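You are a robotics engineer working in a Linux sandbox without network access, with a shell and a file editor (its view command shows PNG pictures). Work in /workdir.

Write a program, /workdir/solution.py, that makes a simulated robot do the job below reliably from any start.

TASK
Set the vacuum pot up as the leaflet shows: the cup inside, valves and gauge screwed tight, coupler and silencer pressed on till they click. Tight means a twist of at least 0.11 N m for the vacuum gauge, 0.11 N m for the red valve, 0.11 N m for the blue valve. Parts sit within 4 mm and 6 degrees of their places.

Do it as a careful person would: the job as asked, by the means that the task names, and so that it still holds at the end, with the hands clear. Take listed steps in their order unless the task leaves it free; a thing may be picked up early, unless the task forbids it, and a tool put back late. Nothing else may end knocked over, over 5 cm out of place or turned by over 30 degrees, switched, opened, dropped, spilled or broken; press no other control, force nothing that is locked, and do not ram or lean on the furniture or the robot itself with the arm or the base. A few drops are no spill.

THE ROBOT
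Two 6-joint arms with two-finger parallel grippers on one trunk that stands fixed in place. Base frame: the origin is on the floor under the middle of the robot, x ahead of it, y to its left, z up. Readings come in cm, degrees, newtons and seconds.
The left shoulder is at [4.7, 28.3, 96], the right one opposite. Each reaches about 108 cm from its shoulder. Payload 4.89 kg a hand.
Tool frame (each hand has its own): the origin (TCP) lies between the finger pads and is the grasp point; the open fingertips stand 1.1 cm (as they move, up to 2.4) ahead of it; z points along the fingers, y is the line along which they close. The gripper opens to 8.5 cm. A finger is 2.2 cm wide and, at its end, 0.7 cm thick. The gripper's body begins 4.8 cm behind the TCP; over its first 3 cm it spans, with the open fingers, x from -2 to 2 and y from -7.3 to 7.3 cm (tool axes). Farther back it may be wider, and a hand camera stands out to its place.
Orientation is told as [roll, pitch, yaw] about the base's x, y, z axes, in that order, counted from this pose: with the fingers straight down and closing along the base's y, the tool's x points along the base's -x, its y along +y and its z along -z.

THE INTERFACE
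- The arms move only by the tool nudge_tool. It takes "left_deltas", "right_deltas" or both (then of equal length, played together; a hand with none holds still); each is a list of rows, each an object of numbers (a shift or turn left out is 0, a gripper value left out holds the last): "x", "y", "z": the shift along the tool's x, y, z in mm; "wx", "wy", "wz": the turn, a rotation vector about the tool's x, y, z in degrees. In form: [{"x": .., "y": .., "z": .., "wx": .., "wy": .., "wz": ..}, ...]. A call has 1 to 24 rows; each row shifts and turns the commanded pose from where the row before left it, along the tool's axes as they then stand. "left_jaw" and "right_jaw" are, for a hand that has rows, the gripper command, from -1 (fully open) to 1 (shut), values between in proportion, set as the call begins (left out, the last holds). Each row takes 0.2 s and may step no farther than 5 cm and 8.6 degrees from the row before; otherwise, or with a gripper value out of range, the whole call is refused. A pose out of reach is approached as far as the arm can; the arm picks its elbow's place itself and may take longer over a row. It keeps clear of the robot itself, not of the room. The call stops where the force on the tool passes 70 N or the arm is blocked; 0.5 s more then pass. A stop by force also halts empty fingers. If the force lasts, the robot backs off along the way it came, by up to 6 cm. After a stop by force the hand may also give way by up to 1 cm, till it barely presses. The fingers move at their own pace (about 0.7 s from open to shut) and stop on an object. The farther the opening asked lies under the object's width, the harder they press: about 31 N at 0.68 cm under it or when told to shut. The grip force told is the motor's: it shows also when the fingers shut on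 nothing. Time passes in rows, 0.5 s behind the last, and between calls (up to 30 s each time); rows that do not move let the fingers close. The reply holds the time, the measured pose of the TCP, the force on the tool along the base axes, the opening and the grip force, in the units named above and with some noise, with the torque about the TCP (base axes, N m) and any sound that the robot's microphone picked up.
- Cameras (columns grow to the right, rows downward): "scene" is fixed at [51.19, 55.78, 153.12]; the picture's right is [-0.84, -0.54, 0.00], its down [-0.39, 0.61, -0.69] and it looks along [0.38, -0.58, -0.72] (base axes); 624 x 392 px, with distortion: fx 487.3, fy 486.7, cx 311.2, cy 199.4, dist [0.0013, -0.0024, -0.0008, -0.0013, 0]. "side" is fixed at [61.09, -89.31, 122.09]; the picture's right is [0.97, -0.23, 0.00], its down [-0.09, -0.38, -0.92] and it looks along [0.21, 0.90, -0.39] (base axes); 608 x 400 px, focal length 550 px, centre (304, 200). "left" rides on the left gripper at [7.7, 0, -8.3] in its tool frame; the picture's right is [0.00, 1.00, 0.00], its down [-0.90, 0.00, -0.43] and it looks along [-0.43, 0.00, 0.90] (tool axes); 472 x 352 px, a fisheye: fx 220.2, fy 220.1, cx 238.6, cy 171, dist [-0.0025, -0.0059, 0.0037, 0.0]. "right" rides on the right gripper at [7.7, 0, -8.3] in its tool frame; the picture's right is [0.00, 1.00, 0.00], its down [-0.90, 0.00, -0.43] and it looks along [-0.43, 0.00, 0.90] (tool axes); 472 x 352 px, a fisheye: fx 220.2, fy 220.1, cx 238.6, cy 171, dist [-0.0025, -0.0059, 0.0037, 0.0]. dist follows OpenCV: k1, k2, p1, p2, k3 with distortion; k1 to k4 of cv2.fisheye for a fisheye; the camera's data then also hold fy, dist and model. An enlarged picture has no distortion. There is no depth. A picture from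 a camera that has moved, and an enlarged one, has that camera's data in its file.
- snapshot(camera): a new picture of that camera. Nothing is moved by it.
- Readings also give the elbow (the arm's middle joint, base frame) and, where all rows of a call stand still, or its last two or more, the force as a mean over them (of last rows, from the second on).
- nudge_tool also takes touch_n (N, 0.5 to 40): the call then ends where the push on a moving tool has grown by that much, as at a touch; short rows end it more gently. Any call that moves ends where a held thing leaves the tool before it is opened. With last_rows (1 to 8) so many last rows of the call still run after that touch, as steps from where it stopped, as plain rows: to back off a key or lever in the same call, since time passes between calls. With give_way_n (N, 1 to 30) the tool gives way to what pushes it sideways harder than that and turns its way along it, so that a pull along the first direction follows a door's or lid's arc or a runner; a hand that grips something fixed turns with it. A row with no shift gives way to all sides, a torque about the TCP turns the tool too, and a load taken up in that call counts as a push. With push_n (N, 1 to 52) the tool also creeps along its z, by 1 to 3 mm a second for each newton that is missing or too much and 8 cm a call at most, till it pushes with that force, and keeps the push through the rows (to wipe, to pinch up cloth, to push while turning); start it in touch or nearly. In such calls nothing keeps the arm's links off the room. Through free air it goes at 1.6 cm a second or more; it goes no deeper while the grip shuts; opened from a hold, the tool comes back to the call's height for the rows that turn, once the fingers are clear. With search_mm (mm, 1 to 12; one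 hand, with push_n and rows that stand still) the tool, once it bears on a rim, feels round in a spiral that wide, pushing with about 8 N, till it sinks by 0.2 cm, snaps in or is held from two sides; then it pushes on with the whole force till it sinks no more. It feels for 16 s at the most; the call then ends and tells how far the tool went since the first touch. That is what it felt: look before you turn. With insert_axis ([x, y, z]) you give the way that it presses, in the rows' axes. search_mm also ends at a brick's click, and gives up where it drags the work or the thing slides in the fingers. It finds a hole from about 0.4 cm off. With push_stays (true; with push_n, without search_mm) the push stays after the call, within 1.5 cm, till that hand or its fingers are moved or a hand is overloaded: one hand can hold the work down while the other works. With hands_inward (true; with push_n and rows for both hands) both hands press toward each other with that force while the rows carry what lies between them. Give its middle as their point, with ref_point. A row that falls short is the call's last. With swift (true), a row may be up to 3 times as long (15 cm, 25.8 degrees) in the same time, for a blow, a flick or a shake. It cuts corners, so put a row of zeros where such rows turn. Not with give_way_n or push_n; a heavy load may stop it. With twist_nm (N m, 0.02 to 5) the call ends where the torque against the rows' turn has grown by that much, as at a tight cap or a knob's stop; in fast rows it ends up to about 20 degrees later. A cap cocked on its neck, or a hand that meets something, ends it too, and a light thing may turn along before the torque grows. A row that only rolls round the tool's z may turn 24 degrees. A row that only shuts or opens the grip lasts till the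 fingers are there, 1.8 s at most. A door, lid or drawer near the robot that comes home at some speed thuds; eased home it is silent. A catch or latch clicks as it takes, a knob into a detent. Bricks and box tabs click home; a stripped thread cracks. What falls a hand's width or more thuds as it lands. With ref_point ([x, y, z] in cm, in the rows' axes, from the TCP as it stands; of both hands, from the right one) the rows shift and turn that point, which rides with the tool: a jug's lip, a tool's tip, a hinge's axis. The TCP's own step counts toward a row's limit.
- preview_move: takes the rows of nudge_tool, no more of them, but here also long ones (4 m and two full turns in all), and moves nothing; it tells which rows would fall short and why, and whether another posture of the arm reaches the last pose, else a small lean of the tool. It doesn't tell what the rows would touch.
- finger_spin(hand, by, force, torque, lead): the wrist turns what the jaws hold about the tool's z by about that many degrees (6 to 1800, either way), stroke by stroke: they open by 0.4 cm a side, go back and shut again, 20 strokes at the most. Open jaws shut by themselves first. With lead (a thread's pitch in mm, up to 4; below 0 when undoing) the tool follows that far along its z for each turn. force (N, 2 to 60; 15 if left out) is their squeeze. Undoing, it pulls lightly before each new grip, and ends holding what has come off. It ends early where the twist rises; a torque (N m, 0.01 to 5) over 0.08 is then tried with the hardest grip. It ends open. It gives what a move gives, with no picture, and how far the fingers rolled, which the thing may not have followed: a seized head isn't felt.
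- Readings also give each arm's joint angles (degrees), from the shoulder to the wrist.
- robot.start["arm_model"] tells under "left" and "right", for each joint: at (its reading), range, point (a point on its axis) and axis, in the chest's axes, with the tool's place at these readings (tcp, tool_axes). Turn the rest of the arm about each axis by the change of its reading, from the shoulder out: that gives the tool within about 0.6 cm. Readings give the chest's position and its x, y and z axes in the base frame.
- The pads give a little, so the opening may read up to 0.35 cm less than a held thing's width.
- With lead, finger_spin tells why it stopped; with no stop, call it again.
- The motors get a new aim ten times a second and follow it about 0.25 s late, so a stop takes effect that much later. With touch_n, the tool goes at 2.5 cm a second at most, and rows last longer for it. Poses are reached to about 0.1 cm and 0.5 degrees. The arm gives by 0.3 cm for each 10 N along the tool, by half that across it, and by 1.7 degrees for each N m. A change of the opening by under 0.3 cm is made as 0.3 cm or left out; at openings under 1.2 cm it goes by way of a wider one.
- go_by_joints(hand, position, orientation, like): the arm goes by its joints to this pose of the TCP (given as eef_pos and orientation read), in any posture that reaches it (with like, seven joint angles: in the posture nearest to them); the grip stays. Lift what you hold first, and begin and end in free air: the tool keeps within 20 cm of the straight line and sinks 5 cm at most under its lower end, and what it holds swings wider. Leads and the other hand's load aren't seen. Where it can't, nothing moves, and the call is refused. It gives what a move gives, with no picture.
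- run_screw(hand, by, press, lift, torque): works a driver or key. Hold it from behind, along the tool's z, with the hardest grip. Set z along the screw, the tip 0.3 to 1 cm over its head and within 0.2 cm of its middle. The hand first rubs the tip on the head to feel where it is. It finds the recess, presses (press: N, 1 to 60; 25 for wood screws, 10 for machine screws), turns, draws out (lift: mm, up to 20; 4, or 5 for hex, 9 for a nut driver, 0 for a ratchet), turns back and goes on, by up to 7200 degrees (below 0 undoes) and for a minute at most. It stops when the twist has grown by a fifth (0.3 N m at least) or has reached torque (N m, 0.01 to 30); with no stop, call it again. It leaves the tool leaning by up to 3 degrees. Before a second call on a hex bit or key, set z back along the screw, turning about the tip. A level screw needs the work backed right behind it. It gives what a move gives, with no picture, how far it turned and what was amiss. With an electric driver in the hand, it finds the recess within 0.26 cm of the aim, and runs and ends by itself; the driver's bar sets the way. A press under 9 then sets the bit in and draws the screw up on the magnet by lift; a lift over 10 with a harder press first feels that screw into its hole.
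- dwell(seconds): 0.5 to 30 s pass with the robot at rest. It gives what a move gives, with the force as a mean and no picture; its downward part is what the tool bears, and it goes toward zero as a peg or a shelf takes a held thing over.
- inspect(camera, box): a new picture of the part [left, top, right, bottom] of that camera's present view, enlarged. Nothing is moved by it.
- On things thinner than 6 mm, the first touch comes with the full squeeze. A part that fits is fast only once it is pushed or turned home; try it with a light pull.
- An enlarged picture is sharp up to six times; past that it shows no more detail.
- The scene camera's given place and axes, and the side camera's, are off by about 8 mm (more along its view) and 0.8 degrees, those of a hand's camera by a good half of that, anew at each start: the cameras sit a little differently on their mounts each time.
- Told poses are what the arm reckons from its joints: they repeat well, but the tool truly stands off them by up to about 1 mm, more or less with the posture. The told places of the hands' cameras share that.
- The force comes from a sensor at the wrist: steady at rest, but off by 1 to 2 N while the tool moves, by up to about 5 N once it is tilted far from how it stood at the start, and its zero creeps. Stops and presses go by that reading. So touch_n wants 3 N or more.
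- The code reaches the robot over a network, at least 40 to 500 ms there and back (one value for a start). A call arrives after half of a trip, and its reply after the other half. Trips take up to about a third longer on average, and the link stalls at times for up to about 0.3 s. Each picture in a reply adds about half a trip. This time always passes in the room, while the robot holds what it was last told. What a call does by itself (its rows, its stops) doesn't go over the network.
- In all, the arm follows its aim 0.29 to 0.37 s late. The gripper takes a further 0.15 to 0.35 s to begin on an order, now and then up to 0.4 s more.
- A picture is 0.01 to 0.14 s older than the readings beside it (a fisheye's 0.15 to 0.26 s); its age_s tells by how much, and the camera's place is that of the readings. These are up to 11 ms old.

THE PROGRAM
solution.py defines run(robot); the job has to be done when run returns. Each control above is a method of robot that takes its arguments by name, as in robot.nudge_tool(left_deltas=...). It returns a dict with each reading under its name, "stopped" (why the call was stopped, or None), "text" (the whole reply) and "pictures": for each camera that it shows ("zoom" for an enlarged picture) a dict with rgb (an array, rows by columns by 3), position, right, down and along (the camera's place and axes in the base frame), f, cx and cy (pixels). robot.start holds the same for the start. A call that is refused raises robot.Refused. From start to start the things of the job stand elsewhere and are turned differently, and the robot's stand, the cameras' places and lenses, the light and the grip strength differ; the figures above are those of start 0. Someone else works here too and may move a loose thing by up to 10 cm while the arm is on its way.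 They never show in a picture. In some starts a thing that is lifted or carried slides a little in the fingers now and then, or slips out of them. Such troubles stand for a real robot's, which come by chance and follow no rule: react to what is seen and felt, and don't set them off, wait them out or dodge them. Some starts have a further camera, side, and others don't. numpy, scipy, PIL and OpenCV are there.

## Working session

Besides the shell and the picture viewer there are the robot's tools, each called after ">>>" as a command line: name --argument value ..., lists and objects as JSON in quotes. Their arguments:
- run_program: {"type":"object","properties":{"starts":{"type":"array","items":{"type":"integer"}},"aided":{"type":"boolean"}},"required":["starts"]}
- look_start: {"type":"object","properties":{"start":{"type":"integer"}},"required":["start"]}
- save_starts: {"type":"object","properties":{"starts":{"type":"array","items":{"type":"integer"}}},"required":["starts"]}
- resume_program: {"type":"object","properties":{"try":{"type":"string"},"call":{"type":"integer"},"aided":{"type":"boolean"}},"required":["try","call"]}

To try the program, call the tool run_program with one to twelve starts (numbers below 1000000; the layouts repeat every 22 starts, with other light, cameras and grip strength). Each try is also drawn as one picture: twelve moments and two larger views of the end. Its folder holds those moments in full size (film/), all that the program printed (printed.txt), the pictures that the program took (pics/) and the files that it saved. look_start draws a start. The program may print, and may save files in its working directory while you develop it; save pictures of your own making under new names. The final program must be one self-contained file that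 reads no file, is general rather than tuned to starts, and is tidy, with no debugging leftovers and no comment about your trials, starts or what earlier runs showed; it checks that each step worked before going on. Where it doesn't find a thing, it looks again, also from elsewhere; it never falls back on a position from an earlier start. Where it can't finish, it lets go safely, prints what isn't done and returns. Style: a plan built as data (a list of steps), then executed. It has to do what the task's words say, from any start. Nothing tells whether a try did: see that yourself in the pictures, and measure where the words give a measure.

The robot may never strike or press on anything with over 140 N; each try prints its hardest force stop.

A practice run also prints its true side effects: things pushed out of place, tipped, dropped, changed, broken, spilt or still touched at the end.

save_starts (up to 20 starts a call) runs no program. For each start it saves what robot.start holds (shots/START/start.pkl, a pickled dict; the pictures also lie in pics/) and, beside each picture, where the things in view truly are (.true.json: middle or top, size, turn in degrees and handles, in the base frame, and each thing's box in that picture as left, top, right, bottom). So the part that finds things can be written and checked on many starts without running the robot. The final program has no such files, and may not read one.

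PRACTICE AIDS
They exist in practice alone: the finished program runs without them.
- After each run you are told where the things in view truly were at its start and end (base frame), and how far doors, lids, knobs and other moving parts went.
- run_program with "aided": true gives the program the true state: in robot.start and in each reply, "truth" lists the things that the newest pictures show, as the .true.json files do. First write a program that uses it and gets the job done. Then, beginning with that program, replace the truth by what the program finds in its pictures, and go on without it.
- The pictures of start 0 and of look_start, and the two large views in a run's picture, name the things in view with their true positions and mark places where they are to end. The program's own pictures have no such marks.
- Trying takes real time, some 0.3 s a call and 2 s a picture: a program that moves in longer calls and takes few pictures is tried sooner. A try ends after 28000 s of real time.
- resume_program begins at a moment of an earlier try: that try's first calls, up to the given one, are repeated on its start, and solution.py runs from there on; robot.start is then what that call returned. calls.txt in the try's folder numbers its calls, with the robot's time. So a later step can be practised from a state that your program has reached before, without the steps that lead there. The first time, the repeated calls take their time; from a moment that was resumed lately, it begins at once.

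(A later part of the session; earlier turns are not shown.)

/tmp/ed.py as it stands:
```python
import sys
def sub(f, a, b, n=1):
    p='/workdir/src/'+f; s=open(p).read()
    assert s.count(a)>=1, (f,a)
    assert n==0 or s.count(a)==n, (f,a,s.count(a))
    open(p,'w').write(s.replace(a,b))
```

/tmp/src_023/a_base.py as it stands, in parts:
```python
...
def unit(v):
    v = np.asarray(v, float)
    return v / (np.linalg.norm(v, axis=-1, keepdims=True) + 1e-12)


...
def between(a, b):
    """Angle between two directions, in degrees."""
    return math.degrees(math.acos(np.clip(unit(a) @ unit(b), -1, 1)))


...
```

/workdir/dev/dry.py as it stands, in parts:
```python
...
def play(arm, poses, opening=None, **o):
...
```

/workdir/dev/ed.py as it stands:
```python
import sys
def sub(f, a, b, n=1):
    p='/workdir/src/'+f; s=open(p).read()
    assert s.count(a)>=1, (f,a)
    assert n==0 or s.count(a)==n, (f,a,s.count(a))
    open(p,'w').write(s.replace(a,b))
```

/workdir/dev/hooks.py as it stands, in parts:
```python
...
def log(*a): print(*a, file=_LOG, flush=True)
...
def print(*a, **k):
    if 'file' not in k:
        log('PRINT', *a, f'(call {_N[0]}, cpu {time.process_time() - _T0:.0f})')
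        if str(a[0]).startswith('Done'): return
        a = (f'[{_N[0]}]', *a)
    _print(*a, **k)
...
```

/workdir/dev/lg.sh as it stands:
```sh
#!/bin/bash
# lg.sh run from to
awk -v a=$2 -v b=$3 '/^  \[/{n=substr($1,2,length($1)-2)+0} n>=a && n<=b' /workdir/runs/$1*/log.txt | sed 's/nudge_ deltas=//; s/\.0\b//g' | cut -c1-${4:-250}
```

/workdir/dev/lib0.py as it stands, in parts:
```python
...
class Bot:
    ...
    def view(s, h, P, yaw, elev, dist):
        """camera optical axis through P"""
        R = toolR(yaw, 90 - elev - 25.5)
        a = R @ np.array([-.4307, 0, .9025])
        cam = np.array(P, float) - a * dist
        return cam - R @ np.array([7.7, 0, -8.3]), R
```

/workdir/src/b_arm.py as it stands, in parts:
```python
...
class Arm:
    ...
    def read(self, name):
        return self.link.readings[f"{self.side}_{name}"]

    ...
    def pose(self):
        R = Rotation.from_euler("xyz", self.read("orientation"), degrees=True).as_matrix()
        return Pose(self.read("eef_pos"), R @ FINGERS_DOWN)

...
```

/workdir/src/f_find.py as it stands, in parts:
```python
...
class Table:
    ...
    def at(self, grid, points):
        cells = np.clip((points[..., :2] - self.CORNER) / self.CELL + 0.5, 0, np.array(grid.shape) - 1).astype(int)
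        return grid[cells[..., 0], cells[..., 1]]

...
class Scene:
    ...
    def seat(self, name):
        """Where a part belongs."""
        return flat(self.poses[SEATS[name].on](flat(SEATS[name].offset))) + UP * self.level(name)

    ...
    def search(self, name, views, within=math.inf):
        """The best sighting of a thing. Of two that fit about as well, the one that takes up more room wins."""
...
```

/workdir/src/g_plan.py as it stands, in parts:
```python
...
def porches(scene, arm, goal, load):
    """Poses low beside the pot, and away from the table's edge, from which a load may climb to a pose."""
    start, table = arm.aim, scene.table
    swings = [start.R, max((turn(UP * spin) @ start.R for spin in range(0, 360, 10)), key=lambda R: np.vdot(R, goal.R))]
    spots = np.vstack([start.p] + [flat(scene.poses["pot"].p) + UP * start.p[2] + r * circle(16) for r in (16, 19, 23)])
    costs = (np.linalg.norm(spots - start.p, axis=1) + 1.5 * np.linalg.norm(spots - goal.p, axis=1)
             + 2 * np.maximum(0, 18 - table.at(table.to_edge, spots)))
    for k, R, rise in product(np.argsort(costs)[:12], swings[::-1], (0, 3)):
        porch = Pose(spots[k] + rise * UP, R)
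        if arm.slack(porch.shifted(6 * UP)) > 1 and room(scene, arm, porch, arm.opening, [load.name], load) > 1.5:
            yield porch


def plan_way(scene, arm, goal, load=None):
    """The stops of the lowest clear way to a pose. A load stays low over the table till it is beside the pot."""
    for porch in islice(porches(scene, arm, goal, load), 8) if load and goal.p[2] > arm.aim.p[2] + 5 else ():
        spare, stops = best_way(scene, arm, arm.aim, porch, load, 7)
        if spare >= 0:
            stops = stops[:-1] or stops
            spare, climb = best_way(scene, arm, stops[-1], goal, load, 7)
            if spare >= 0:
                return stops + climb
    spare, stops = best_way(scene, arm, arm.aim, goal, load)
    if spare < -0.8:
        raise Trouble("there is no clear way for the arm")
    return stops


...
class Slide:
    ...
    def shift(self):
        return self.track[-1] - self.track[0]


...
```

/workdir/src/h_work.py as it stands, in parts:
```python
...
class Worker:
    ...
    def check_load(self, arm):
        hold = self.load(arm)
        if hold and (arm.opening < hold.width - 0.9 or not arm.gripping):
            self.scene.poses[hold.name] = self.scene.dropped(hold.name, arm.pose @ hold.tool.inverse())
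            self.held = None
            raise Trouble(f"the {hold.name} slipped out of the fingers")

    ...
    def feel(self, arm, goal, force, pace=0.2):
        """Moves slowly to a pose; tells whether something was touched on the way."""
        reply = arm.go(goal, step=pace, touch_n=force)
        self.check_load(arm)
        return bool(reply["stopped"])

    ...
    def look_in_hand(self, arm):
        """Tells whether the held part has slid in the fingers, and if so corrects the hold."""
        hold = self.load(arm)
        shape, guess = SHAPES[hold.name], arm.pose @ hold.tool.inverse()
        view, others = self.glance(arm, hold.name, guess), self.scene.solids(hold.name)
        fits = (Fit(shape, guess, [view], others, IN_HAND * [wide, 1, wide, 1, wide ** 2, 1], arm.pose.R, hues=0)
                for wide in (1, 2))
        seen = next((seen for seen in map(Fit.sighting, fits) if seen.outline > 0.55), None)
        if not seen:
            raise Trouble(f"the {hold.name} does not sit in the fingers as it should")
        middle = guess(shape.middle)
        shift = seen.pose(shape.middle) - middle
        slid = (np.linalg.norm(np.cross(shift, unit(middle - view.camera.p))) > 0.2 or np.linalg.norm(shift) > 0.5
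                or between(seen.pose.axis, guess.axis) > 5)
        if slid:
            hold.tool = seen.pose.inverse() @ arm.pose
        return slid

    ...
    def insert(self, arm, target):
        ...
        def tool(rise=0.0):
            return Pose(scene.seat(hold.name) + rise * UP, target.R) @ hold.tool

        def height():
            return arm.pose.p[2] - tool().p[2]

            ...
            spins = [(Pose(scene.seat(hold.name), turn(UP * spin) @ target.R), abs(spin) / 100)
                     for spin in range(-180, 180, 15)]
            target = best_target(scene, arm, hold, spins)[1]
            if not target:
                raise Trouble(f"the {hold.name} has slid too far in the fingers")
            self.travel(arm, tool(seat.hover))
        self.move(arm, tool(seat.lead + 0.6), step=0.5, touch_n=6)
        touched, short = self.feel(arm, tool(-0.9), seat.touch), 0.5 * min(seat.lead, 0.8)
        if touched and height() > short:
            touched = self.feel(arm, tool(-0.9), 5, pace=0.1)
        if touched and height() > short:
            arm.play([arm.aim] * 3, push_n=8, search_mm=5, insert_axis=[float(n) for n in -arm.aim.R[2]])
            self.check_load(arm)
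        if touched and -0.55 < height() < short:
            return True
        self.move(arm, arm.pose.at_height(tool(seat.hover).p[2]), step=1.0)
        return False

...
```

```bash
cd /workdir; grep -h -E "TROUBLE|Trouble|END" runs/025_start{26,27,29,30,34,35,36}/log.txt | cut -c1-200; dev/lg.sh 025_start35 452 455 260;  dev/lg.sh 025_start35 535 570 230
```

```text
PRINT END cpu 226 (call 620, cpu 226)
TROUBLE the gasket has moved @ confirm<pick<seat<run<run
PRINT Trouble with the gasket on the rim: the gasket has moved. (call 83, cpu 58)
PRINT END cpu 276 (call 584, cpu 276)
PRINT END cpu 230 (call 548, cpu 230)
TROUBLE the cup has moved @ confirm<pick<seat<run<run
PRINT Trouble with the cup in the pot: the cup has moved. (call 56, cpu 47)
PRINT END cpu 271 (call 530, cpu 271)
TROUBLE the cup is not where it was @ locate<prepare<seat<run<run<<module>
PRINT Trouble with the cup in the pot: the cup is not where it was. (call 51, cpu 37)
PRINT END cpu 259 (call 556, cpu 259)
TROUBLE the coupler slipped out of the fingers @ check_load<move<travel<insert<<genexpr><seat
PRINT Trouble with the coupler clicked onto the red valve: the coupler slipped out of the fingers. (call 454, cpu 249)
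TROUBLE the coupler does not go onto its seat @ seat<run<run<<module><_run_code<_run_module_as_main
PRINT Trouble with the coupler clicked onto the red valve: the coupler does not go onto its seat. (call 568, cpu 314)
PRINT END cpu 344 (call 649, cpu 344)
PRINT END cpu 237 (call 593, cpu 237)
  [452] 1181.7 R nudge_ right=2 [81.09, -6.56, 76.93] [0.2, -24.4, -3.6] F [-0.1, 2.1, -0.4] M [-0.15, -0.04, -0.12] w 2 38.9 | 
  [453] 1183.6 R nudge_ right=5 [81.07, -6.56, 79.43] [0.2, -24.4, -3.6] F [-0.4, 2.2, -2] M [-0.19, -0.11, -0.17] w 2 38.8 | 
  [454] 1185.3 R nudge_ right=24 [86, 2.6, 84.6] [0.1, -24.6, -3.6] F [-0.2, 2.1, -1.6] M [-0.16, -0.1, -0.12] w 0 30.5 | stopped in row 5 (right hand): the held thing left the tool; the commanded pose is now the measured one
TROUBLE the coupler slipped out of the fingers @ check_load<move<travel<insert<<genexpr><seat
PRINT Trouble with the coupler clicked onto the red valve: the coupler slipped out of the fingers. (call 454, cpu 249)
  [455] 1187.6 R nudge_ right=7 [80.19, -0.97, 104] [0.1, 0.1, -0.2] F [0.5, 2, -0.7] M [-0.23, 0.09, 0.02] w 0 30.4 | 
  [535] 1388 R nudge_ right=7 [80.21, -0.49, 79.59] [0.4, -44.7, 4] F [0.5, 2.4, -0.8] M [-0.11, -0.05, -0.25] w 3.29 0.1 | 
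CONFIRM coupler [83.73 -0.21 75.04] t90 ERR [ 0.03 -0.01  0.04] dt0 v536
  [537] 1390.2 R nudge_ right=3 [81.25, -0.41, 78.51] [-0.1, -45.3, 4.4] F [-0.5, 3, -1.3] M [-0.15, -0.17, -0.31] w 3.29 0.1 | 
  [538] 1392.6 R nudge_ right=8 touch_n=5 [83.02, -0.25, 76.78] [-0.1, -45.3, 3.9] F [-0.2, 3.1, -1.1] M [-0.17, -0.13, -0.31] w 3.29 0 | 
  [539] 1394 R nudge_ right=1 jaw=1 [83.01, -0.26, 76.76] [-0.1, -45.3, 3.9] F [-0.4, 3.2, -1.1] M [-0.19, -0.15, -0.34] w 1.96 38.6 | 
  [540] 1395.2 R nudge_ right=2 [83.01, -0.26, 76.76] [-0.1, -45.3, 3.9] F [-0.5, 3, -0.8] M [-0.16, -0.13, -0.33] w 1.96 39 | 
  [541] 1397 R nudge_ right=5 [83.02, -0.28, 79.3] [-0.1, -45.3, 3.9] F [0.4, 2.7, -2.9] M [-0.08, -0.2, -0.3] w 1.96 38.8 | 
  [542] 1402.8 R nudge_ right=24 [85.32, 12.44, 94.7] [-36.2, 28.8, 124.6] F [0.3, 2.1, -2.1] M [-0.06, -0.11, -0.24] w 1.96 38.1 | 
  [543] 1405.4 R nudge_ right=9 [85.01, 15.92, 94.79] [-0.1, 44.9, -179.9] F [0.2, 2.1, -2.4] M [-0.07, -0.15, -0.25] w 1.96 39.5 | 
CONFIRM red valve [86.78 16.08 87.34] t0 ERR [ 0.08 -0.02  0.04] dt0 v544
INHAND True before coupler [86.75 15.93 94.09] t0 ERR [-0.05  0.03 -0.11] dt0 | after coupler [86.84 15.87 94.68] t2 ERR [ 0.04 -0.03  0.48] dt2 v545
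  [546] 1409 R nudge_ right=3 [85.04, 15.82, 94.27] [-0.9, 43, 179.5] F [0.2, 2.6, -1.9] M [-0.13, -0.1, -0.28] w 1.96 39.1 | 
  [547] 1410.8 R nudge_ right=5 touch_n=6 [84.91, 15.95, 93.05] [-1.1, 43.3, 179.1] F [0.3, 2.9, -2.1] M [-0.16, -0.09, -0.3] w 1.96 38.7 | 
  [548] 1412.2 R nudge_ right=13 touch_n=4 [84.99, 15.86, 92.75] [-1, 43.4, 179.1] F [0.7, 1.7, -0.3] M [-0.15, -0.09, -0.28] w 1.96 39 | stopped in row 4 (right hand): the force on the tool changed by as much as was asked; the co
  [549] 1414 R nudge_ right=23 touch_n=5 [84.99, 15.87, 92.75] [-1, 43.4, 179.1] F [0.5, 1, 0.2] M [-0.11, -0.1, -0.26] w 1.96 38.5 | stopped in row 6 (right hand): the force on the tool changed by as much as was asked; the comman
  [550] 1417.8 R nudge_ right=3 push_n=8 search_mm=5 [84.98, 15.84, 91.83] [-1.1, 44.2, 179] F [0.9, 2, 1] M [-0.19, -0.07, -0.31] w 1.96 38.6 | the right tool went since the first touch: [0, -0.03, -0.92] / stopped in row 3 (righ
  [551] 1419.6 R nudge_ right=5 [84.97, 15.83, 94.16] [-1.2, 44.1, 178.9] F [0.3, 2.7, -1.9] M [-0.14, -0.1, -0.32] w 1.96 38.8 | 
  [552] 1421 R nudge_ right=3 [85, 15.84, 94.34] [-0.8, 43.3, 179.7] F [-0.4, 2.6, -2] M [-0.14, -0.16, -0.3] w 1.96 38.7 | 
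CONFIRM red valve [86.79 16.07 87.34] t0 ERR [ 0.09 -0.03  0.04] dt0 v553
INHAND False before coupler [86.82 15.79 94.17] t0 ERR [ 0.02 -0.11  0.47] dt-1 | after coupler [86.82 15.79 94.17] t0 ERR [ 0.02 -0.11  0.47] dt-1 v554
  [555] 1424.5 R nudge_ right=5 touch_n=6 [84.97, 15.95, 93] [-1.4, 43.1, 178.7] F [0.6, 2.7, -1.1] M [-0.15, 0.01, -0.3] w 1.96 38.3 | 
  [556] 1426 R nudge_ right=13 touch_n=4 [85.02, 15.91, 92.82] [-1.4, 43.1, 178.7] F [0.4, 1.5, -0.7] M [-0.2, -0.1, -0.3] w 1.96 38.7 | stopped in row 5 (right hand): the force on the tool changed by as much as was asked; the com
  [557] 1427.8 R nudge_ right=24 touch_n=5 [85, 15.87, 92.74] [-1.3, 43.5, 178.7] F [0.7, 2.6, -0.4] M [-0.2, -0.13, -0.34] w 1.96 38.9 | stopped in row 6 (right hand): the force on the tool changed by as much as was asked; the co
  [558] 1431.3 R nudge_ right=3 push_n=8 search_mm=5 [85, 15.86, 91.81] [-1.1, 44, 178.8] F [0.3, 1.9, -0.1] M [-0.13, -0.1, -0.27] w 1.96 38.7 | the right tool went since the first touch: [-0.02, -0.01, -0.91] / stopped in row 3 
  [559] 1433.1 R nudge_ right=5 [85, 15.86, 94.24] [-1.2, 43.9, 178.7] F [0.6, 2.4, -3] M [-0.11, -0.16, -0.27] w 1.96 38.4 | 
  [560] 1434.5 R nudge_ right=3 [84.99, 15.85, 94.28] [-0.9, 43.4, 179.4] F [0.3, 2.9, -2.7] M [-0.18, -0.16, -0.32] w 1.96 39.3 | 
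CONFIRM red valve [86.78 16.07 87.34] t0 ERR [ 0.08 -0.03  0.04] dt0 v561
INHAND False before coupler [86.81 15.79 94.12] t0 ERR [ 0.01 -0.11  0.52] dt-1 | after coupler [86.81 15.79 94.12] t0 ERR [ 0.01 -0.11  0.52] dt-1 v562
  [563] 1438.5 R nudge_ right=5 touch_n=6 [84.99, 15.96, 93.09] [-1.2, 43, 179.2] F [-0.4, 2.8, -1.8] M [-0.17, -0.16, -0.3] w 1.96 39.2 | 
  [564] 1441 R nudge_ right=14 touch_n=4 [85.02, 15.84, 91.87] [-1.2, 43, 179.2] F [0, 2.6, 0.4] M [-0.16, -0.07, -0.31] w 1.96 39.2 | stopped in row 9 (right hand): the force on the tool changed by as much as was asked; the comma
  [565] 1442.8 R nudge_ right=15 touch_n=5 [85.01, 15.84, 91.86] [-1.2, 43.2, 179.1] F [-0.5, 2.8, 0.6] M [-0.18, -0.15, -0.31] w 1.96 38.6 | stopped in row 6 (right hand): the force on the tool changed by as much as was asked; th
  [566] 1458 R nudge_ right=3 push_n=8 search_mm=5 [86, 15.28, 91.82] [-1.5, 43.5, 175.6] F [-2.7, 5.8, 4.5] M [-0.18, -0.32, -0.3] w 1.96 39.2 | the right tool went since the first touch: [1.01, -0.56, -0.01]
  [567] 1459.8 R nudge_ right=5 [86.14, 15.15, 93.83] [-1.2, 43.1, 175.8] F [-0.4, 2.9, -2] M [-0.19, -0.17, -0.34] w 1.96 39.2 | 
  [568] 1461.2 R nudge_ right=3 [85.95, 15.28, 94.24] [-1.5, 43.5, 175.6] F [-0.2, 2.7, -2.7] M [-0.15, -0.22, -0.29] w 1.96 38.6 | 
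TROUBLE the coupler does not go onto its seat @ seat<run<run<<module><_run_code<_run_module_as_main
PRINT Trouble with the coupler clicked onto the red valve: the coupler does not go onto its seat. (call 568, cpu 314)
  [569] 1467 R nudge_ right=24 [83.59, -0.24, 94.24] [-0.3, -47.3, 3.5] F [-0.1, 3.8, -1.9] M [-0.2, -0.15, -0.44] w 1.96 38.7 | 
  [570] 1469.4 R nudge_ right=8 [83.63, -0.31, 78.76] [-0.4, -47.3, 3.6] F [-0.4, 3, -1.4] M [-0.14, -0.13, -0.33] w 1.96 38.7 | 
INHAND False before coupler [83.81 -0.25 76.94] t91 ERR [-0.49  0.05 -0.06] dt-1 | after coupler [83.81 -0.25 76.94] t91 ERR [-0.49  0.05 -0.06] dt-1 v571
```

```bash
cd /workdir; grep -n "SEATS = " -B12 -A14 src/*.py | cut -c1-170; grep -n "IN_HAND" src/*.py | head -3; grep -h "INHAND" runs/0{1[5-9],2[1-5]}_start*/log.txt | awk '{print $2}' | sort | uniq -c; grep "INHAND True" runs/0{1[5-9],2[1-5]}_start*/log.txt | cut -c6-200
```

```text
src/f_find.py-210-@dataclass(frozen=True)
src/f_find.py-211-class Seat:
src/f_find.py-212-    """A part belongs on another at an offset. From hover cm above, it is lowered till it bears with touch
src/f_find.py-213-    newtons; over the last lead cm it is guided. It sinks further when it is driven home."""
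src/f_find.py-214-    on: str
src/f_find.py-215-    offset: np.ndarray
src/f_find.py-216-    hover: float
src/f_find.py-217-    lead: float
src/f_find.py-218-    touch: float = 4.0
src/f_find.py-219-    sink: float = 0.0
src/f_find.py-220-
src/f_find.py-221-
src/f_find.py:222:SEATS = {
src/f_find.py-223-    "cup": Seat("pot", 0.9 * UP, 9.0, 1.2, 3.0),
src/f_find.py-224-    "gasket": Seat("pot", 7.8 * UP, 2.5, 0.7),
src/f_find.py-225-    "lid": Seat("gasket", 1.1 * UP, 2.5, 0.7, 8.0),
src/f_find.py-226-    **{name: Seat("lid", stud + 2.0 * UP, 2.5, 0.65, sink=0.3) for name, stud in STUDS.items()},
src/f_find.py-227-    "silencer": Seat("blue valve", 4.3 * UP, 2.9, 1.1, sink=0.1),
src/f_find.py-228-    "coupler": Seat("red valve", 4.3 * UP, 2.9, 1.1, sink=0.1),
src/f_find.py-229-}
src/f_find.py-230-STACK = ("pot", "gasket", "lid")
src/f_find.py-231-KIT_RADIUS = 47.0
src/f_find.py-232-
src/f_find.py-233-
src/f_find.py-234-class Scene:
src/f_find.py-235-    """What is known of the table and the things. mounted: the pot and what has been put on it.
src/f_find.py-236-    centre: the point that the kit lies round. doubts: the sightings that a close look did not bear out."""
src/f_find.py:40:IN_HAND = np.array([0.4, 0.04, 0.4, 1, 3, 1])
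src/h_work.py:210:        fits = (Fit(shape, guess, [view], others, IN_HAND * [wide, 1, wide, 1, wide ** 2, 1], arm.pose.R, hues=0)
      7 0.00
      1 0.01
      2 0.02
      2 0.03
      4 0.04
      1 0.05
      2 0.06
      3 0.07
      3 0.08
      1 0.09
      3 0.10
      1 0.13
      1 0.16
      2 0.19
      1 0.21
      1 0.25
      1 0.28
      2 0.30
      1 0.31
      1 0.39
      3 0.43
      2 0.47
      1 0.52
      1 0.54
      1 0.56
      1 0.60
      1 0.61
      1 0.69
      1 0.81
      1 0.82
      1 0.85
      1 1.07
      1 1.49
      1 1.54
      1 1.62
      1 2.10
    254 False
     13 True
021_start1/log.txt:INHAND True before gauge [ 84.49 -31.26  90.18] t0 ERR [0.19 0.04 0.08] dt-7 | after gauge [ 84.34 -31.28  90.4 ] t4 ERR [0.04 0.02 0.3 ] dt-3 v315
021_start4/log.txt:INHAND True before red valve [ 79.22 -10.38  76.84] t90 ERR [-0.18 -0.08  0.34] dt11 | after red valve [ 79.49 -10.18  76.55] t86 ERR [0.09 0.12 0.05] dt7 v458
021_start4/log.txt:INHAND True before red valve [ 79.1  -10.44  76.97] t90 ERR [ 0.1   0.06 -0.03] dt24 | after red valve [ 79.07 -10.4   76.97] t67 ERR [ 0.07  0.1  -0.03] dt1 v635
021_start5/log.txt:INHAND True before lid [97.17  3.41 87.19] t0 ERR [ 0.07 -0.09  0.59] dt0 | after lid [97.19  3.41 86.68] t0 ERR [ 0.09 -0.09  0.08] dt0 v120
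021_start8/log.txt:INHAND True before blue valve [90.32 33.83 90.  ] t0 ERR [ 0.02  0.13 -0.1 ] dt-1 | after blue valve [90.35 33.91 90.02] t6 ERR [ 0.05  0.21 -0.08] dt5 v348
023_start11/log.txt:INHAND True before gauge [85.58 24.51 90.1 ] t0 ERR [-0.12  0.11 -0.  ] dt0 | after gauge [85.69 24.47 90.29] t0 ERR [-0.01  0.07  0.19] dt0 v345
023_start16/log.txt:INHAND True before gauge [ 72.99 -30.01  78.49] t90 ERR [ 0.39 -0.21  0.29] dt0 | after gauge [ 72.48 -29.79  78.32] t91 ERR [-0.12  0.01  0.12] dt1 v377
023_start16/log.txt:INHAND True before gauge [81.95 -1.35 90.08] t0 ERR [0.05 0.05 0.28] dt-2 | after gauge [81.98 -1.37 89.51] t3 ERR [ 0.08  0.03 -0.29] dt1 v402
024_start0/log.txt:INHAND True before gasket [94.55 -8.09 85.2 ] t0 ERR [0.05 0.01 0.2 ] dt0 | after gasket [94.51 -8.1  84.99] t1 ERR [ 0.01 -0.   -0.01] dt1 v190
024_start18/log.txt:INHAND True before gasket [87.84 -2.98 85.39] t1 ERR [0.44 1.22 1.19] dt-4 | after gasket [87.32 -4.24 84.97] t1 ERR [-0.08 -0.04  0.77] dt-4 v150
025_start27/log.txt:INHAND True before gasket [96.87  3.55 85.16] t0 ERR [ 0.17 -0.25 -0.04] dt-1 | after gasket [96.64  3.76 85.08] t0 ERR [-0.06 -0.04 -0.12] dt-1 v123
025_start35/log.txt:INHAND True before coupler [86.75 15.93 94.09] t0 ERR [-0.05  0.03 -0.11] dt0 | after coupler [86.84 15.87 94.68] t2 ERR [ 0.04 -0.03  0.48] dt2 v545
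025_start36/log.txt:INHAND True before cup [90.57 -0.69 86.82] t0 ERR [ 0.07  0.11 -0.18] dt0 | after cup [90.57 -0.71 87.14] t0 ERR [0.07 0.09 0.14] dt0 v065
```

```bash
cd /workdir; cat src/a_base.py src/b_arm.py
```

```text
import math
import re
from collections import Counter
from dataclasses import dataclass, field, replace
from functools import lru_cache
from itertools import chain, combinations, islice, product

import cv2
import numpy as np
from scipy.spatial import cKDTree
from scipy.spatial.transform import Rotation

SIDES = ("left", "right")
X, Y, UP = np.eye(3)


class Trouble(Exception):
    """A step did not come out as it should."""


# ---------------------------------------------------------------- geometry

def unit(v):
    v = np.asarray(v, float)
    return v / (np.linalg.norm(v, axis=-1, keepdims=True) + 1e-12)


def flat(v):
    return np.asarray(v, float) * [1, 1, 0]


def span(a, b):
    """Level distance between two points."""
    return math.hypot(a[0] - b[0], a[1] - b[1])


def heading(degrees):
    return np.array([math.cos(math.radians(degrees)), math.sin(math.radians(degrees)), 0.0])


def bearing(v):
    return math.degrees(math.atan2(v[1], v[0]))


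def between(a, b):
    """Angle between two directions, in degrees."""
    return math.degrees(math.acos(np.clip(unit(a) @ unit(b), -1, 1)))


def wrap(degrees):
    return (degrees + 180) % 360 - 180


def turn(rotvec):
    """Matrix (or stack of matrices) of a rotation vector in degrees."""
    return Rotation.from_rotvec(rotvec, degrees=True).as_matrix()


def turn_of(matrix):
    return Rotation.from_matrix(matrix).as_rotvec(degrees=True)


def axes(z, x):
    """Axes with the given z, and with x as near to the given one as can be."""
    z = unit(z)
    y = unit(np.cross(z, x))
    return np.column_stack([np.cross(y, z), y, z])


@dataclass
class Pose:
    p: np.ndarray
    R: np.ndarray = field(default_factory=lambda: np.eye(3))

    def __post_init__(self):
        self.p = np.array(self.p, float)

    def __matmul__(self, other):
        return Pose(self.p + self.R @ other.p, self.R @ other.R)

    def __call__(self, points):
        return self.p + np.asarray(points, float) @ self.R.T

    def local(self, points):
        return (np.asarray(points, float) - self.p) @ self.R

    def inverse(self):
        return Pose(-self.R.T @ self.p, self.R.T)

    def shifted(self, by):
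        return Pose(self.p + by, self.R)

    def at_height(self, z):
        return Pose([self.p[0], self.p[1], z], self.R)

    @property
    def axis(self):
        return self.R[:, 2]


# ---------------------------------------------------------------- arms

FULL_OPENING = 8.5
PAD_HALF, PAD_LENGTH = 1.1, 3.74
ROLL_LIMIT = 168.0
CAMERA = Pose([7.7, 0, -8.3], axes([-0.431, 0, 0.902], Y))
FINGERS_DOWN = np.diag([-1.0, 1.0, -1.0])
BALL = unit([corner for corner in product((-1, 0, 1), (-1, 0, 1), (-1, 0)) if any(corner)])


def tip_depth(opening):
    """How far the fingertips stand ahead of the TCP; they swing on 5.75 cm links."""
    return math.sqrt(5.75 ** 2 - (opening / 2 - 0.57) ** 2) - 3.3


class Link:
    """The robot's controls, with the newest readings."""

    def __init__(self, robot):
        self.robot = robot
        self.readings = robot.start
        self.clicked = False

    def call(self, control, **arguments):
        reply = getattr(self.robot, control)(**arguments)
        if "left_eef_pos" in reply:
            self.readings = reply
        self.clicked |= bool(re.search(r"heard:.*(snap|click)", reply["text"]))
        return reply

    def take_click(self):
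        """Whether a click was heard since this was last asked."""
        clicked, self.clicked = self.clicked, False
        return clicked


class Arm:
    """One arm: its kinematics, its readings and its plain moves."""

    def __init__(self, link, side):
        self.link, self.side = link, side
        model = link.robot.start["arm_model"][side]
        base, shoulder, _, elbow, wrist1, wrist2, wrist3 = np.array(model["point"], float)
        across = unit(model["axis"][1])
        self.base = base + link.readings["chest position"]
        self.upper = np.linalg.norm(np.cross(elbow - shoulder, across))
        self.fore = np.linalg.norm(np.cross(wrist1 - elbow, across))
        self.offset = (wrist2 - base) @ across
        self.knuckle = abs((wrist3 - wrist2) @ unit(model["axis"][5]))
        self.hand = abs((model["tcp"] - wrist2) @ unit(model["axis"][6]))
        self.aim = self.pose
        self.parking = Pose([48, 1.25 * self.base[1], 105], FINGERS_DOWN)
        self.mount, self.cast = np.zeros(6), np.zeros(3)

    def read(self, name):
        return self.link.readings[f"{self.side}_{name}"]

    @property
    def pose(self):
        R = Rotation.from_euler("xyz", self.read("orientation"), degrees=True).as_matrix()
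        return Pose(self.read("eef_pos"), R @ FINGERS_DOWN)

    @property
    def opening(self):
        return self.read("width")

    @property
    def gripping(self):
        return self.read("gripper_force") > 2 and self.opening > 0.3

    @property
    def twist(self):
        """The torque on the tool about the upright."""
        return self.read("moment")[2]

    def outward(self, point):
        return unit(flat(point - self.base))

    def leaning(self, p, tilt):
        """The tool at a point, with its fingers tilted outwards from straight down."""
        out = self.outward(p)
        return Pose(p, turn(np.cross(out, UP) * tilt) @ axes(-UP, -out))

    def wrist(self, p, z):
        """For a TCP and finger direction: the wrist's centre, the shoulder's axis, the knuckle's."""
        centre = p - self.hand * z
        lean = math.degrees(math.asin(np.clip(self.offset / span(centre, self.base), -1, 1)))
        across = heading(bearing(centre - self.base) - lean + 90)
        return centre, across, unit(np.cross(z, across))

    def roll(self, pose):
        knuckle = self.wrist(pose.p, pose.axis)[2]
        return math.degrees(math.atan2(knuckle @ pose.R[:, 1], -knuckle @ pose.R[:, 0]))

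    def with_roll(self, p, z, roll):
        return Pose(p, axes(z, -self.wrist(p, z)[2]) @ turn(UP * roll))

    def reach(self, pose):
        """How much reach is left at a pose (cm)."""
        centre, across, knuckle = self.wrist(pose.p, pose.axis)
        return self.upper + self.fore - np.linalg.norm(np.cross(centre - self.knuckle * knuckle - self.base, across))

    def slack(self, pose):
        """The reach left, or less near the ends of the wrist's ranges; negative where the arm can't take the pose."""
        sideways = np.sign(self.offset) * self.wrist(pose.p, pose.axis)[1] @ pose.axis
        return min(self.reach(pose), 0.3 * (ROLL_LIMIT - abs(self.roll(pose))), 30 * (0.84 - abs(sideways - 0.07)))

    def bulk(self, pose):
        """Points round the wrist's housings."""
        centre, across, knuckle = self.wrist(pose.p, pose.axis)
        hubs = centre - self.knuckle * knuckle + np.outer([-8, 0, 8], across)
        return (np.vstack([hubs, centre])[:, None] + 7 * BALL).reshape(-1, 3)

    def leg(self, a, b, step, swing):
        """Poses from a to b: straight for the TCP, and the way round that the wrist allows."""
        roll_a, roll_b = self.roll(a), self.roll(b)
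        tip, whole = unit(np.cross(a.axis, b.axis)) * between(a.axis, b.axis), turn_of(a.R.T @ b.R)

        def directly(t):
            return Pose(a.p + t * (b.p - a.p), a.R @ turn(whole * t))

        def by_roll(t):
            return self.with_roll(a.p + t * (b.p - a.p), turn(tip * t) @ a.axis, roll_a + t * (roll_b - roll_a))

        rolls = [self.roll(directly(t)) for t in np.linspace(0, 1, 5)]
        at = directly if np.linalg.norm(whole) < 100 and np.abs(np.diff(rolls)).max() < 60 else by_roll
        count = max(math.ceil(np.linalg.norm(b.p - a.p) / step), 1 if at is directly else 4)
        for _ in range(5):
            poses = [at(t) for t in np.linspace(0, 1, count + 1)]
            widest = max(np.linalg.norm(turn_of(p.R.T @ q.R)) for p, q in zip(poses, poses[1:]))
            if widest <= swing:
                break
            count = min(math.ceil(count * widest / swing), count + 40)
        return poses[1:]

    def route(self, stops, start=None, step=4.5, swing=7.8):
        poses = [start or self.aim]
        for stop in stops:
            poses += self.leg(poses[-1], stop, step, swing)
        return poses[1:]

    def rows(self, poses):
        rows = []
        for a, b in zip([self.aim] + poses, poses):
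            numbers = np.r_[10 * a.local(b.p), turn_of(a.R.T @ b.R)].round(4)
            rows.append(dict(zip(("x", "y", "z", "wx", "wy", "wz"), map(float, numbers))))
        return rows

    def play(self, poses, opening=None, **options):
        """Follows the poses, a row for each, until the end or a stop. Gives the last reply."""
        if opening is not None:
            options[f"{self.side}_jaw"] = float(np.clip(1 - 2 * opening / FULL_OPENING, -1, 1))
        for first in range(0, len(poses), 24):
            batch = poses[first:first + 24]
            reply = self.link.call("nudge_tool", **{f"{self.side}_deltas": self.rows(batch)}, **options)
            self.aim = batch[-1]
            if reply["stopped"] or "out of reach" in reply["text"] or "push_n" in options:
                self.aim = self.pose
                break
        return reply

    def go(self, *stops, step=4.5, swing=7.8, rest=0, **options):
        poses = self.route(stops, step=step, swing=swing)
        reply = self.play(poses + poses[-1:] * rest, **options)
        if rest:
            self.aim = self.pose
        return reply

    def grip(self, opening):
        if self.play([self.aim], opening=opening)["stopped"]:
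            self.play([self.aim], opening=opening)
        return self.opening
```

```bash
cd /workdir; cat > dev/x.py <<'EOF'
import glob,re
for f in sorted(glob.glob('/workdir/runs/0*/log.txt')):
    L=open(f).read().split('\n')
    for i,l in enumerate(L):
        m=re.match(r'TROUBLE the (.*) slipped out',l)
        if not m: continue
        name=m.group(1)
        calls=[x for x in L[max(0,i-14):i] if x.startswith('  [')]
        last=calls[-1]
        pos=re.search(r'\] ([\d.]+) .*?\[([-\d., ]+)\]',last)
        grip=[x for x in calls if 'jaw=' in x]
        g=re.search(r'\] ([\d.]+) .*?\[([-\d., ]+)\]',grip[-1]) if grip else None
        nxt=next((x for x in L[i:i+150] if re.match(r'(SEARCH|EXAMINE) '+name+r' \[',x)),'')
        print(f.split('/')[-2],name,'| grip',g and g.group(2),'| drop',pos.group(2),'dt',g and round(float(pos.group(1))-float(g.group(1)),1),'|',nxt[:75])
EOF
python3 dev/x.py
```

```text
019_start4 lid | grip 85.8, -33.42, 78.34 | drop 85.83, -33.06, 92.7 dt 4.6 | SEARCH lid [ 86.26 -33.37  75.8 ] t0 ERR [ 0.16 -0.07  0.  ] dt0 0.62+0.94 
019_start4 lid | grip 85.65, -33.24, 78.44 | drop 85.69, -33.2, 80.93 dt 2.8 | SEARCH lid [ 86.33 -33.39  75.79] t0 ERR [ 0.23 -0.09 -0.01] dt0 0.64+0.91 
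021_start3 gasket | grip 77.74, 31.82, 76.54 | drop 77.74, 31.84, 78.96 dt 2.6 | SEARCH gasket [83.4  26.1  74.82] t0 ERR [ 0.1  -0.2  -0.08] dt0 0.82+0.84 
021_start5 silencer | grip 75.61, -22.5, 76.92 | drop 76.72, -2.55, 93.07 dt 6.7 | 
021_start6 blue valve | grip 68.65, 19.3, 76.81 | drop 68.62, 19.32, 79.34 dt 2.8 | SEARCH blue valve [68.35 19.82 74.97] t90 ERR [ 0.15 -0.08 -0.03] dt0 0.64+
021_start8 blue valve | grip 72.87, -3.43, 77.35 | drop 72.86, -3.39, 91.32 dt 4.6 | SEARCH blue valve [69.76 -5.23 74.98] t90 ERR [ 0.06 -0.03 -0.02] dt-0 0.65
021_start8 silencer | grip 78.97, -21.16, 77.12 | drop 82.17, -21.39, 79.46 dt 5.8 | SEARCH silencer [ 81.55 -21.62  74.72] t98 ERR [ 0.25 -0.02 -0.08] dt-0 0.7
021_start8 silencer | grip 78.62, -23.52, 76.9 | drop 86.39, -19.6, 78.84 dt 4.4 | SEARCH silencer [ 83.26 -25.51  74.76] t98 ERR [ 0.16 -0.01 -0.04] dt0 0.81
024_start0 gasket | grip 91.74, 7.8, 90.26 | drop 91.74, 7.8, 90.26 dt 0.0 | SEARCH gasket [93.2  -2.22 81.2 ] t47 ERR [-0.1  -0.02  0.2 ] dt-1 0.66+0.8
024_start0 lid | grip 92.22, -18.75, 92.62 | drop 92.22, -18.75, 92.62 dt 0.0 | SEARCH lid [ 90.86 -25.25  75.78] t0 ERR [-0.04 -0.05 -0.02] dt0 0.60+0.91 
024_start0 red valve | grip 85.98, -9.44, 93.81 | drop 85.98, -9.44, 93.81 dt 0.0 | SEARCH red valve [87.5   0.67 75.02] t90 ERR [ 0.   -0.03  0.02] dt0 0.59+0
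024_start0 gauge | grip 86.77, -9.28, 92.2 | drop 86.77, -9.28, 92.2 dt 0.0 | SEARCH gauge [87.19 -9.12 86.89] t0 ERR [ 0.09 -0.02  0.09] dt0 0.74+0.87 1
024_start0 red valve | grip 74.11, 9.61, 76.66 | drop 74.12, 9.63, 79.17 dt 3.1 | SEARCH red valve [74.55 10.54 75.01] t90 ERR [ 0.05 -0.06  0.01] dt-0 0.57+
024_start0 coupler | grip 88.49, -20.36, 96.75 | drop 88.49, -20.36, 96.75 dt 0.0 | SEARCH coupler [103.62 -16.57  74.37] t52 ERR [ 13.82   2.43 -16.83] dt52 0
024_start0 silencer | grip 78.23, -31.59, 77.02 | drop 77.86, -29.04, 82.69 dt 8.3 | SEARCH silencer [ 76.83 -28.22  74.81] t90 ERR [ 0.13 -0.02  0.01] dt-8 0.7
024_start0 silencer | grip 81.23, -23.86, 96.52 | drop 81.23, -23.86, 96.52 dt 0.0 | SEARCH silencer [ 74.76 -29.93  74.78] t98 ERR [ 0.06 -0.03 -0.02] dt-0 0.8
024_start17 gasket | grip 80.8, 6.18, 90.02 | drop 80.8, 6.18, 90.02 dt 0.0 | SEARCH gasket [82.6  13.47 81.35] t50 ERR [-0.1  -0.13  0.25] dt1 0.68+0.81
024_start17 lid | grip 80.68, -2.94, 92.68 | drop 80.68, -2.94, 92.68 dt 0.0 | 
024_start18 gasket | grip 83.48, 14.97, 86.84 | drop 83.48, 14.97, 86.84 dt 0.0 | SEARCH gasket [86.82  4.82 80.84] t40 ERR [-0.38  0.02  0.54] dt-1 0.68+0.7
024_start18 gasket | grip 79.8, 7.96, 79.3 | drop 80.27, 9.16, 80.78 dt 12.7 | SEARCH gasket [88.04  2.79 81.38] t48 ERR [-0.06 -0.01  0.38] dt0 0.67+0.84
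024_start18 lid | grip 85.73, -13.96, 92.7 | drop 85.73, -13.96, 92.7 dt 0.0 | SEARCH lid [ 84.95 -19.62  75.76] t0 ERR [ 0.05  0.08 -0.04] dt0 0.64+0.91 
024_start18 red valve | grip 82.85, 6.38, 93.78 | drop 82.85, 6.38, 93.78 dt 0.0 | SEARCH red valve [84.06  7.85 86.77] t0 ERR [ 0.36 -0.05 -0.83] dt0 0.56+0.
024_start18 gauge | grip 82.23, 15.0, 95.72 | drop 82.23, 15.0, 95.72 dt 0.0 | SEARCH gauge [82.47 14.92 86.79] t0 ERR [ 0.27 -0.18 -0.81] dt0 0.77+0.60 1
024_start18 coupler | grip 82.29, 5.59, 96.44 | drop 82.29, 5.59, 96.44 dt 0.0 | SEARCH coupler [83.72  7.28 91.15] t33 ERR [ 0.12 -0.02 -0.05] dt33 0.47+0.
024_start18 silencer | grip 76.22, 1.82, 96.1 | drop 76.22, 1.82, 96.1 dt 0.0 | SEARCH silencer [73.72 -9.78 74.75] t98 ERR [ 0.02 -0.08 -0.05] dt-0 0.70+0
024_start19 gasket | grip 86.27, 18.47, 89.86 | drop 86.27, 18.47, 89.86 dt 0.0 | SEARCH gasket [90.    9.77 81.63] t44 ERR [-0.1   0.47  0.83] dt-2 0.59+0.5
024_start19 lid | grip 87.54, -9.59, 92.33 | drop 87.54, -9.59, 92.33 dt 0.0 | SEARCH lid [ 87.11 -12.68  75.82] t0 ERR [0.01 0.02 0.02] dt0 0.64+0.92 3s
024_start19 red valve | grip 84.06, 9.36, 93.3 | drop 84.06, 9.36, 93.3 dt 0.0 | SEARCH red valve [84.58 11.98 86.67] t11 ERR [103.18 -40.82  85.67] dt-79 0
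024_start19 gauge | grip 86.84, 17.11, 95.59 | drop 86.84, 17.11, 95.59 dt 0.0 | SEARCH gauge [87.01 17.13 86.87] t0 ERR [0.11 0.03 0.07] dt0 0.72+0.84 1s
025_start23 coupler | grip 70.84, -27.72, 76.94 | drop 71.82, -27.88, 93.76 dt 8.6 | SEARCH coupler [ 87.2 -30.   91.1] t0 ERR [18.5 -0.1 90.1] dt-90 0.16+0.53 
025_start23 silencer | grip 69.34, -10.75, 76.95 | drop 69.39, -10.78, 79.44 dt 2.7 | SEARCH silencer [ 71.91 -13.01  74.79] t98 ERR [ 0.01 -0.01 -0.01] dt-0 0.7
025_start35 coupler | grip 81.09, -6.55, 76.93 | drop 86.0, 2.6, 84.6 dt 4.8 | SEARCH coupler [83.75 -0.04 75.  ] t90 ERR [0.05 0.16 0.  ] dt-0 0.68+0.61 
```

```bash
cd /workdir/dev; export OMP_NUM_THREADS=1; cat > x.py <<'EOF'
from ed import sub
sub('g_plan.py','+ 2 * np.maximum(0, 18 - table.at(table.to_edge, spots)))','+ 6 * np.maximum(0, 19 - table.at(table.to_edge, spots)))')
sub('g_plan.py','islice(porches(scene, arm, goal, load), 8)','islice(porches(scene, arm, goal, load), 20)')
sub('h_work.py','''        slid = (np.linalg.norm(np.cross(shift, unit(middle - view.camera.p))) > 0.2 or np.linalg.norm(shift) > 0.5
                or between(seen.pose.axis, guess.axis) > 5)''','''        across = np.linalg.norm(np.cross(shift, unit(middle - view.camera.p)))
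        slid = across > 0.2 or shift[2] < -0.45 or between(seen.pose.axis, guess.axis) > 5''')
sub('h_work.py','''        if touched and height() > short:
            touched = self.feel(arm, tool(-0.9), 5, pace=0.1)
        if touched and height() > short:
            arm.play([arm.aim] * 3, push_n=8, search_mm=5, insert_axis=[float(n) for n in -arm.aim.R[2]])
            self.check_load(arm)
        if touched and -0.55 < height() < short:
            return True
''','''        first = height()
        if touched and first > short:
            touched = self.feel(arm, tool(-0.9), 5, pace=0.1)
        if touched and height() > max(short, first - 0.6 * seat.lead):
            arm.play([arm.aim] * 3, push_n=8, search_mm=5, insert_axis=[float(n) for n in -arm.aim.R[2]])
            self.check_load(arm)
        if touched and -0.55 < height() < np.clip(first - 0.6 * seat.lead, short, short + 0.4):
            return True
''')
EOF
python3 x.py; cat dry.py; cat b.sh
```

```text
"""Dry run of the whole plan with instant, exact moves. usage: dry.py run:n[:seed] ..."""
exec(open('off.py').read()); exec(open('fake.py').read().replace('from off import *', ''))
import traceback
VERB = '-v' in sys.argv
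class Dry:
    class Refused(Exception): pass
    def __init__(s): s.start = FakeRobot(0).start
def play(arm, poses, opening=None, **o):
    W.rows += len(poses)
    for a, b in zip([arm.aim] + poses, poses):
        assert np.linalg.norm(a.p - b.p) <= 5 and np.linalg.norm(turn_of(a.R.T @ b.R)) <= 8.6, 'row too long'
        if arm.slack(b) < -0.2: print('   SLACK', round(arm.slack(b), 1), [f.name for f in traceback.extract_stack()[-7:-1]])
        h = W.load(arm)
        if h and (b @ h.tool.inverse()).p[2] > 82.5: W.high += 1
    w = arm.opening if opening is None else opening
    if opening is not None and W.width and opening < W.width: w = W.width
    stop = None; end = poses[-1]; f = [x.name for x in traceback.extract_stack()[-5:-1]]
    if 'feel' in f and ('insert' in f or 'press' in f): stop = 'touch'; end = end.shifted(0.9 * UP)
    if 'feel' in f and 'set_down' in f: stop = 'touch'; end = end.shifted(3 * UP)
    set_arm(arm, end, w); r = arm.link.readings; r[arm.side + '_gripper_force'] = 30 * (opening is None or w > opening)
    if 'twist_nm' in o:
        W.strokes += 1
        if W.strokes % 3 == 0: r[arm.side + '_moment'] = [0, 0, .3]
    elif opening: r[arm.side + '_moment'] = [0, 0, 0]
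    if 'push_n' in o: arm.link.clicked = True
    return dict(stopped=stop, text='')
Arm.play = play
def examine(w, arm, name, *along):
    for arm in sorted(w.arms, key=lambda o: o is not arm):
        tools = plan_looks(w.scene, arm, name, 0)
        if tools: break
    else: raise Trouble('no look')
    for t in tools: w.travel(arm, t, FULL_OPENING)
    return w.scene.poses[name]
Worker.examine = examine; Worker.confirm = lambda *a: None; Worker.look_in_hand = lambda *a: False; Worker.survey = lambda w: w.park()
_pick = Worker.pick
def pick(w, T):
    w.width = T.hold.width; a = w.scene.poses[T.hold.name] @ T.hold.tool; b = T.target @ T.hold.tool
    w.notes.append(f'{T.hold.name[:3]}{T.arm.side[0].upper()}{T.cost:.1f}' + ('' if span(T.target.p, w.scene.seat(T.hold.name)) < 1 else '(aside)'))
    if VERB: print('  ', w.notes[-1], 'tilt %d/%d' % (between(a.axis, -UP), between(b.axis, -UP)), w.scene.poses[T.hold.name].p.round(), T.target.p.round())
    _pick(w, T)
Worker.pick = pick
_pw = plan_way
def plan_way(scene, arm, goal, load=None):
    t = time.time(); r = _pw(scene, arm, goal, load)
    if load and goal.p[2] > arm.aim.p[2] + 5:
        low = [s for s in r if s.p[2] < arm.aim.p[2] + 3.5]
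        W.notes[-1] += '' if low else '!noporch'; W.cpu = max(W.cpu, time.time() - t)
        if VERB: print('     way', arm.aim.p.round(), *[s.p.round() for s in r], '%.1fs' % (time.time() - t))
    return r
def wrapstep(f, width):
    def g(w, name): w.width = width(name); return f(w, name)
    return g
PLAN[:] = [replace(s, actions=tuple({look_round: lambda *a: None, tighten: wrapstep(tighten, lambda n: TURNING_GRIPS[n][0]), press: wrapstep(press, lambda n: 0), draw_near: wrapstep(draw_near, lambda n: 2.4)}.get(a, a) for a in s.actions)) for s in PLAN]
_W = Worker; _print = print
def print(*a, **k):
    if not str(a[0]).startswith('Done'): _print('  ', *a, **k)
def shuffled(sc, seed):
    rng = np.random.default_rng(seed)
    if seed % 2:
        mirror = lambda p: Pose([p.p[0], -p.p[1], p.p[2]], turn(UP * -2 * bearing(p.axis if p.axis[2] < .9 else p.R[:, 0])) @ p.R)
        sc.poses = {k: mirror(p) for k, p in sc.poses.items()}
        for k, v in vars(sc.table).items():
            if k not in ('height', 'points'): setattr(sc.table, k, v[:, ::-1])
    for name in ('gauge', 'red valve', 'blue valve', 'silencer', 'coupler', 'lid'):
        p = sc.poses[name]; m = p(SHAPES[name].middle)
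        for _ in range(20):
            R = turn(UP * rng.uniform(0, 360)); q = Pose(m + R @ (p.p - m), R @ p.R)
            if gap(q(SHAPES[name].hull), sc.solids(name)).min() > 0.4: sc.poses[name] = q; break
for arg in [a for a in sys.argv[1:] if a != '-v']:
    run_, seed = (arg.split(':') + ['0'])[:2]
    sc = next(states(run_, 'update'))['scene']
    for k in list(sc.poses): sc.put(k, sc.poses[k])
    if int(seed): shuffled(sc, int(seed))
    W = _W(Dry()); W.scene = sc; W.rows = W.high = W.width = W.strokes = W.cpu = 0; W.notes = []; Worker = lambda r: W; t0 = time.time()
    run(Dry()); _print(arg, *W.notes, 'pot', sc.poses['pot'].p[:2].round(), f'rows {W.rows} high {W.high} waycpu {W.cpu:.1f} {time.time() - t0:.0f}s', flush=True)
#!/bin/bash
cd /workdir; cat src/[a-y]_*.py dev/hooks.py "$@" > solution.py
```

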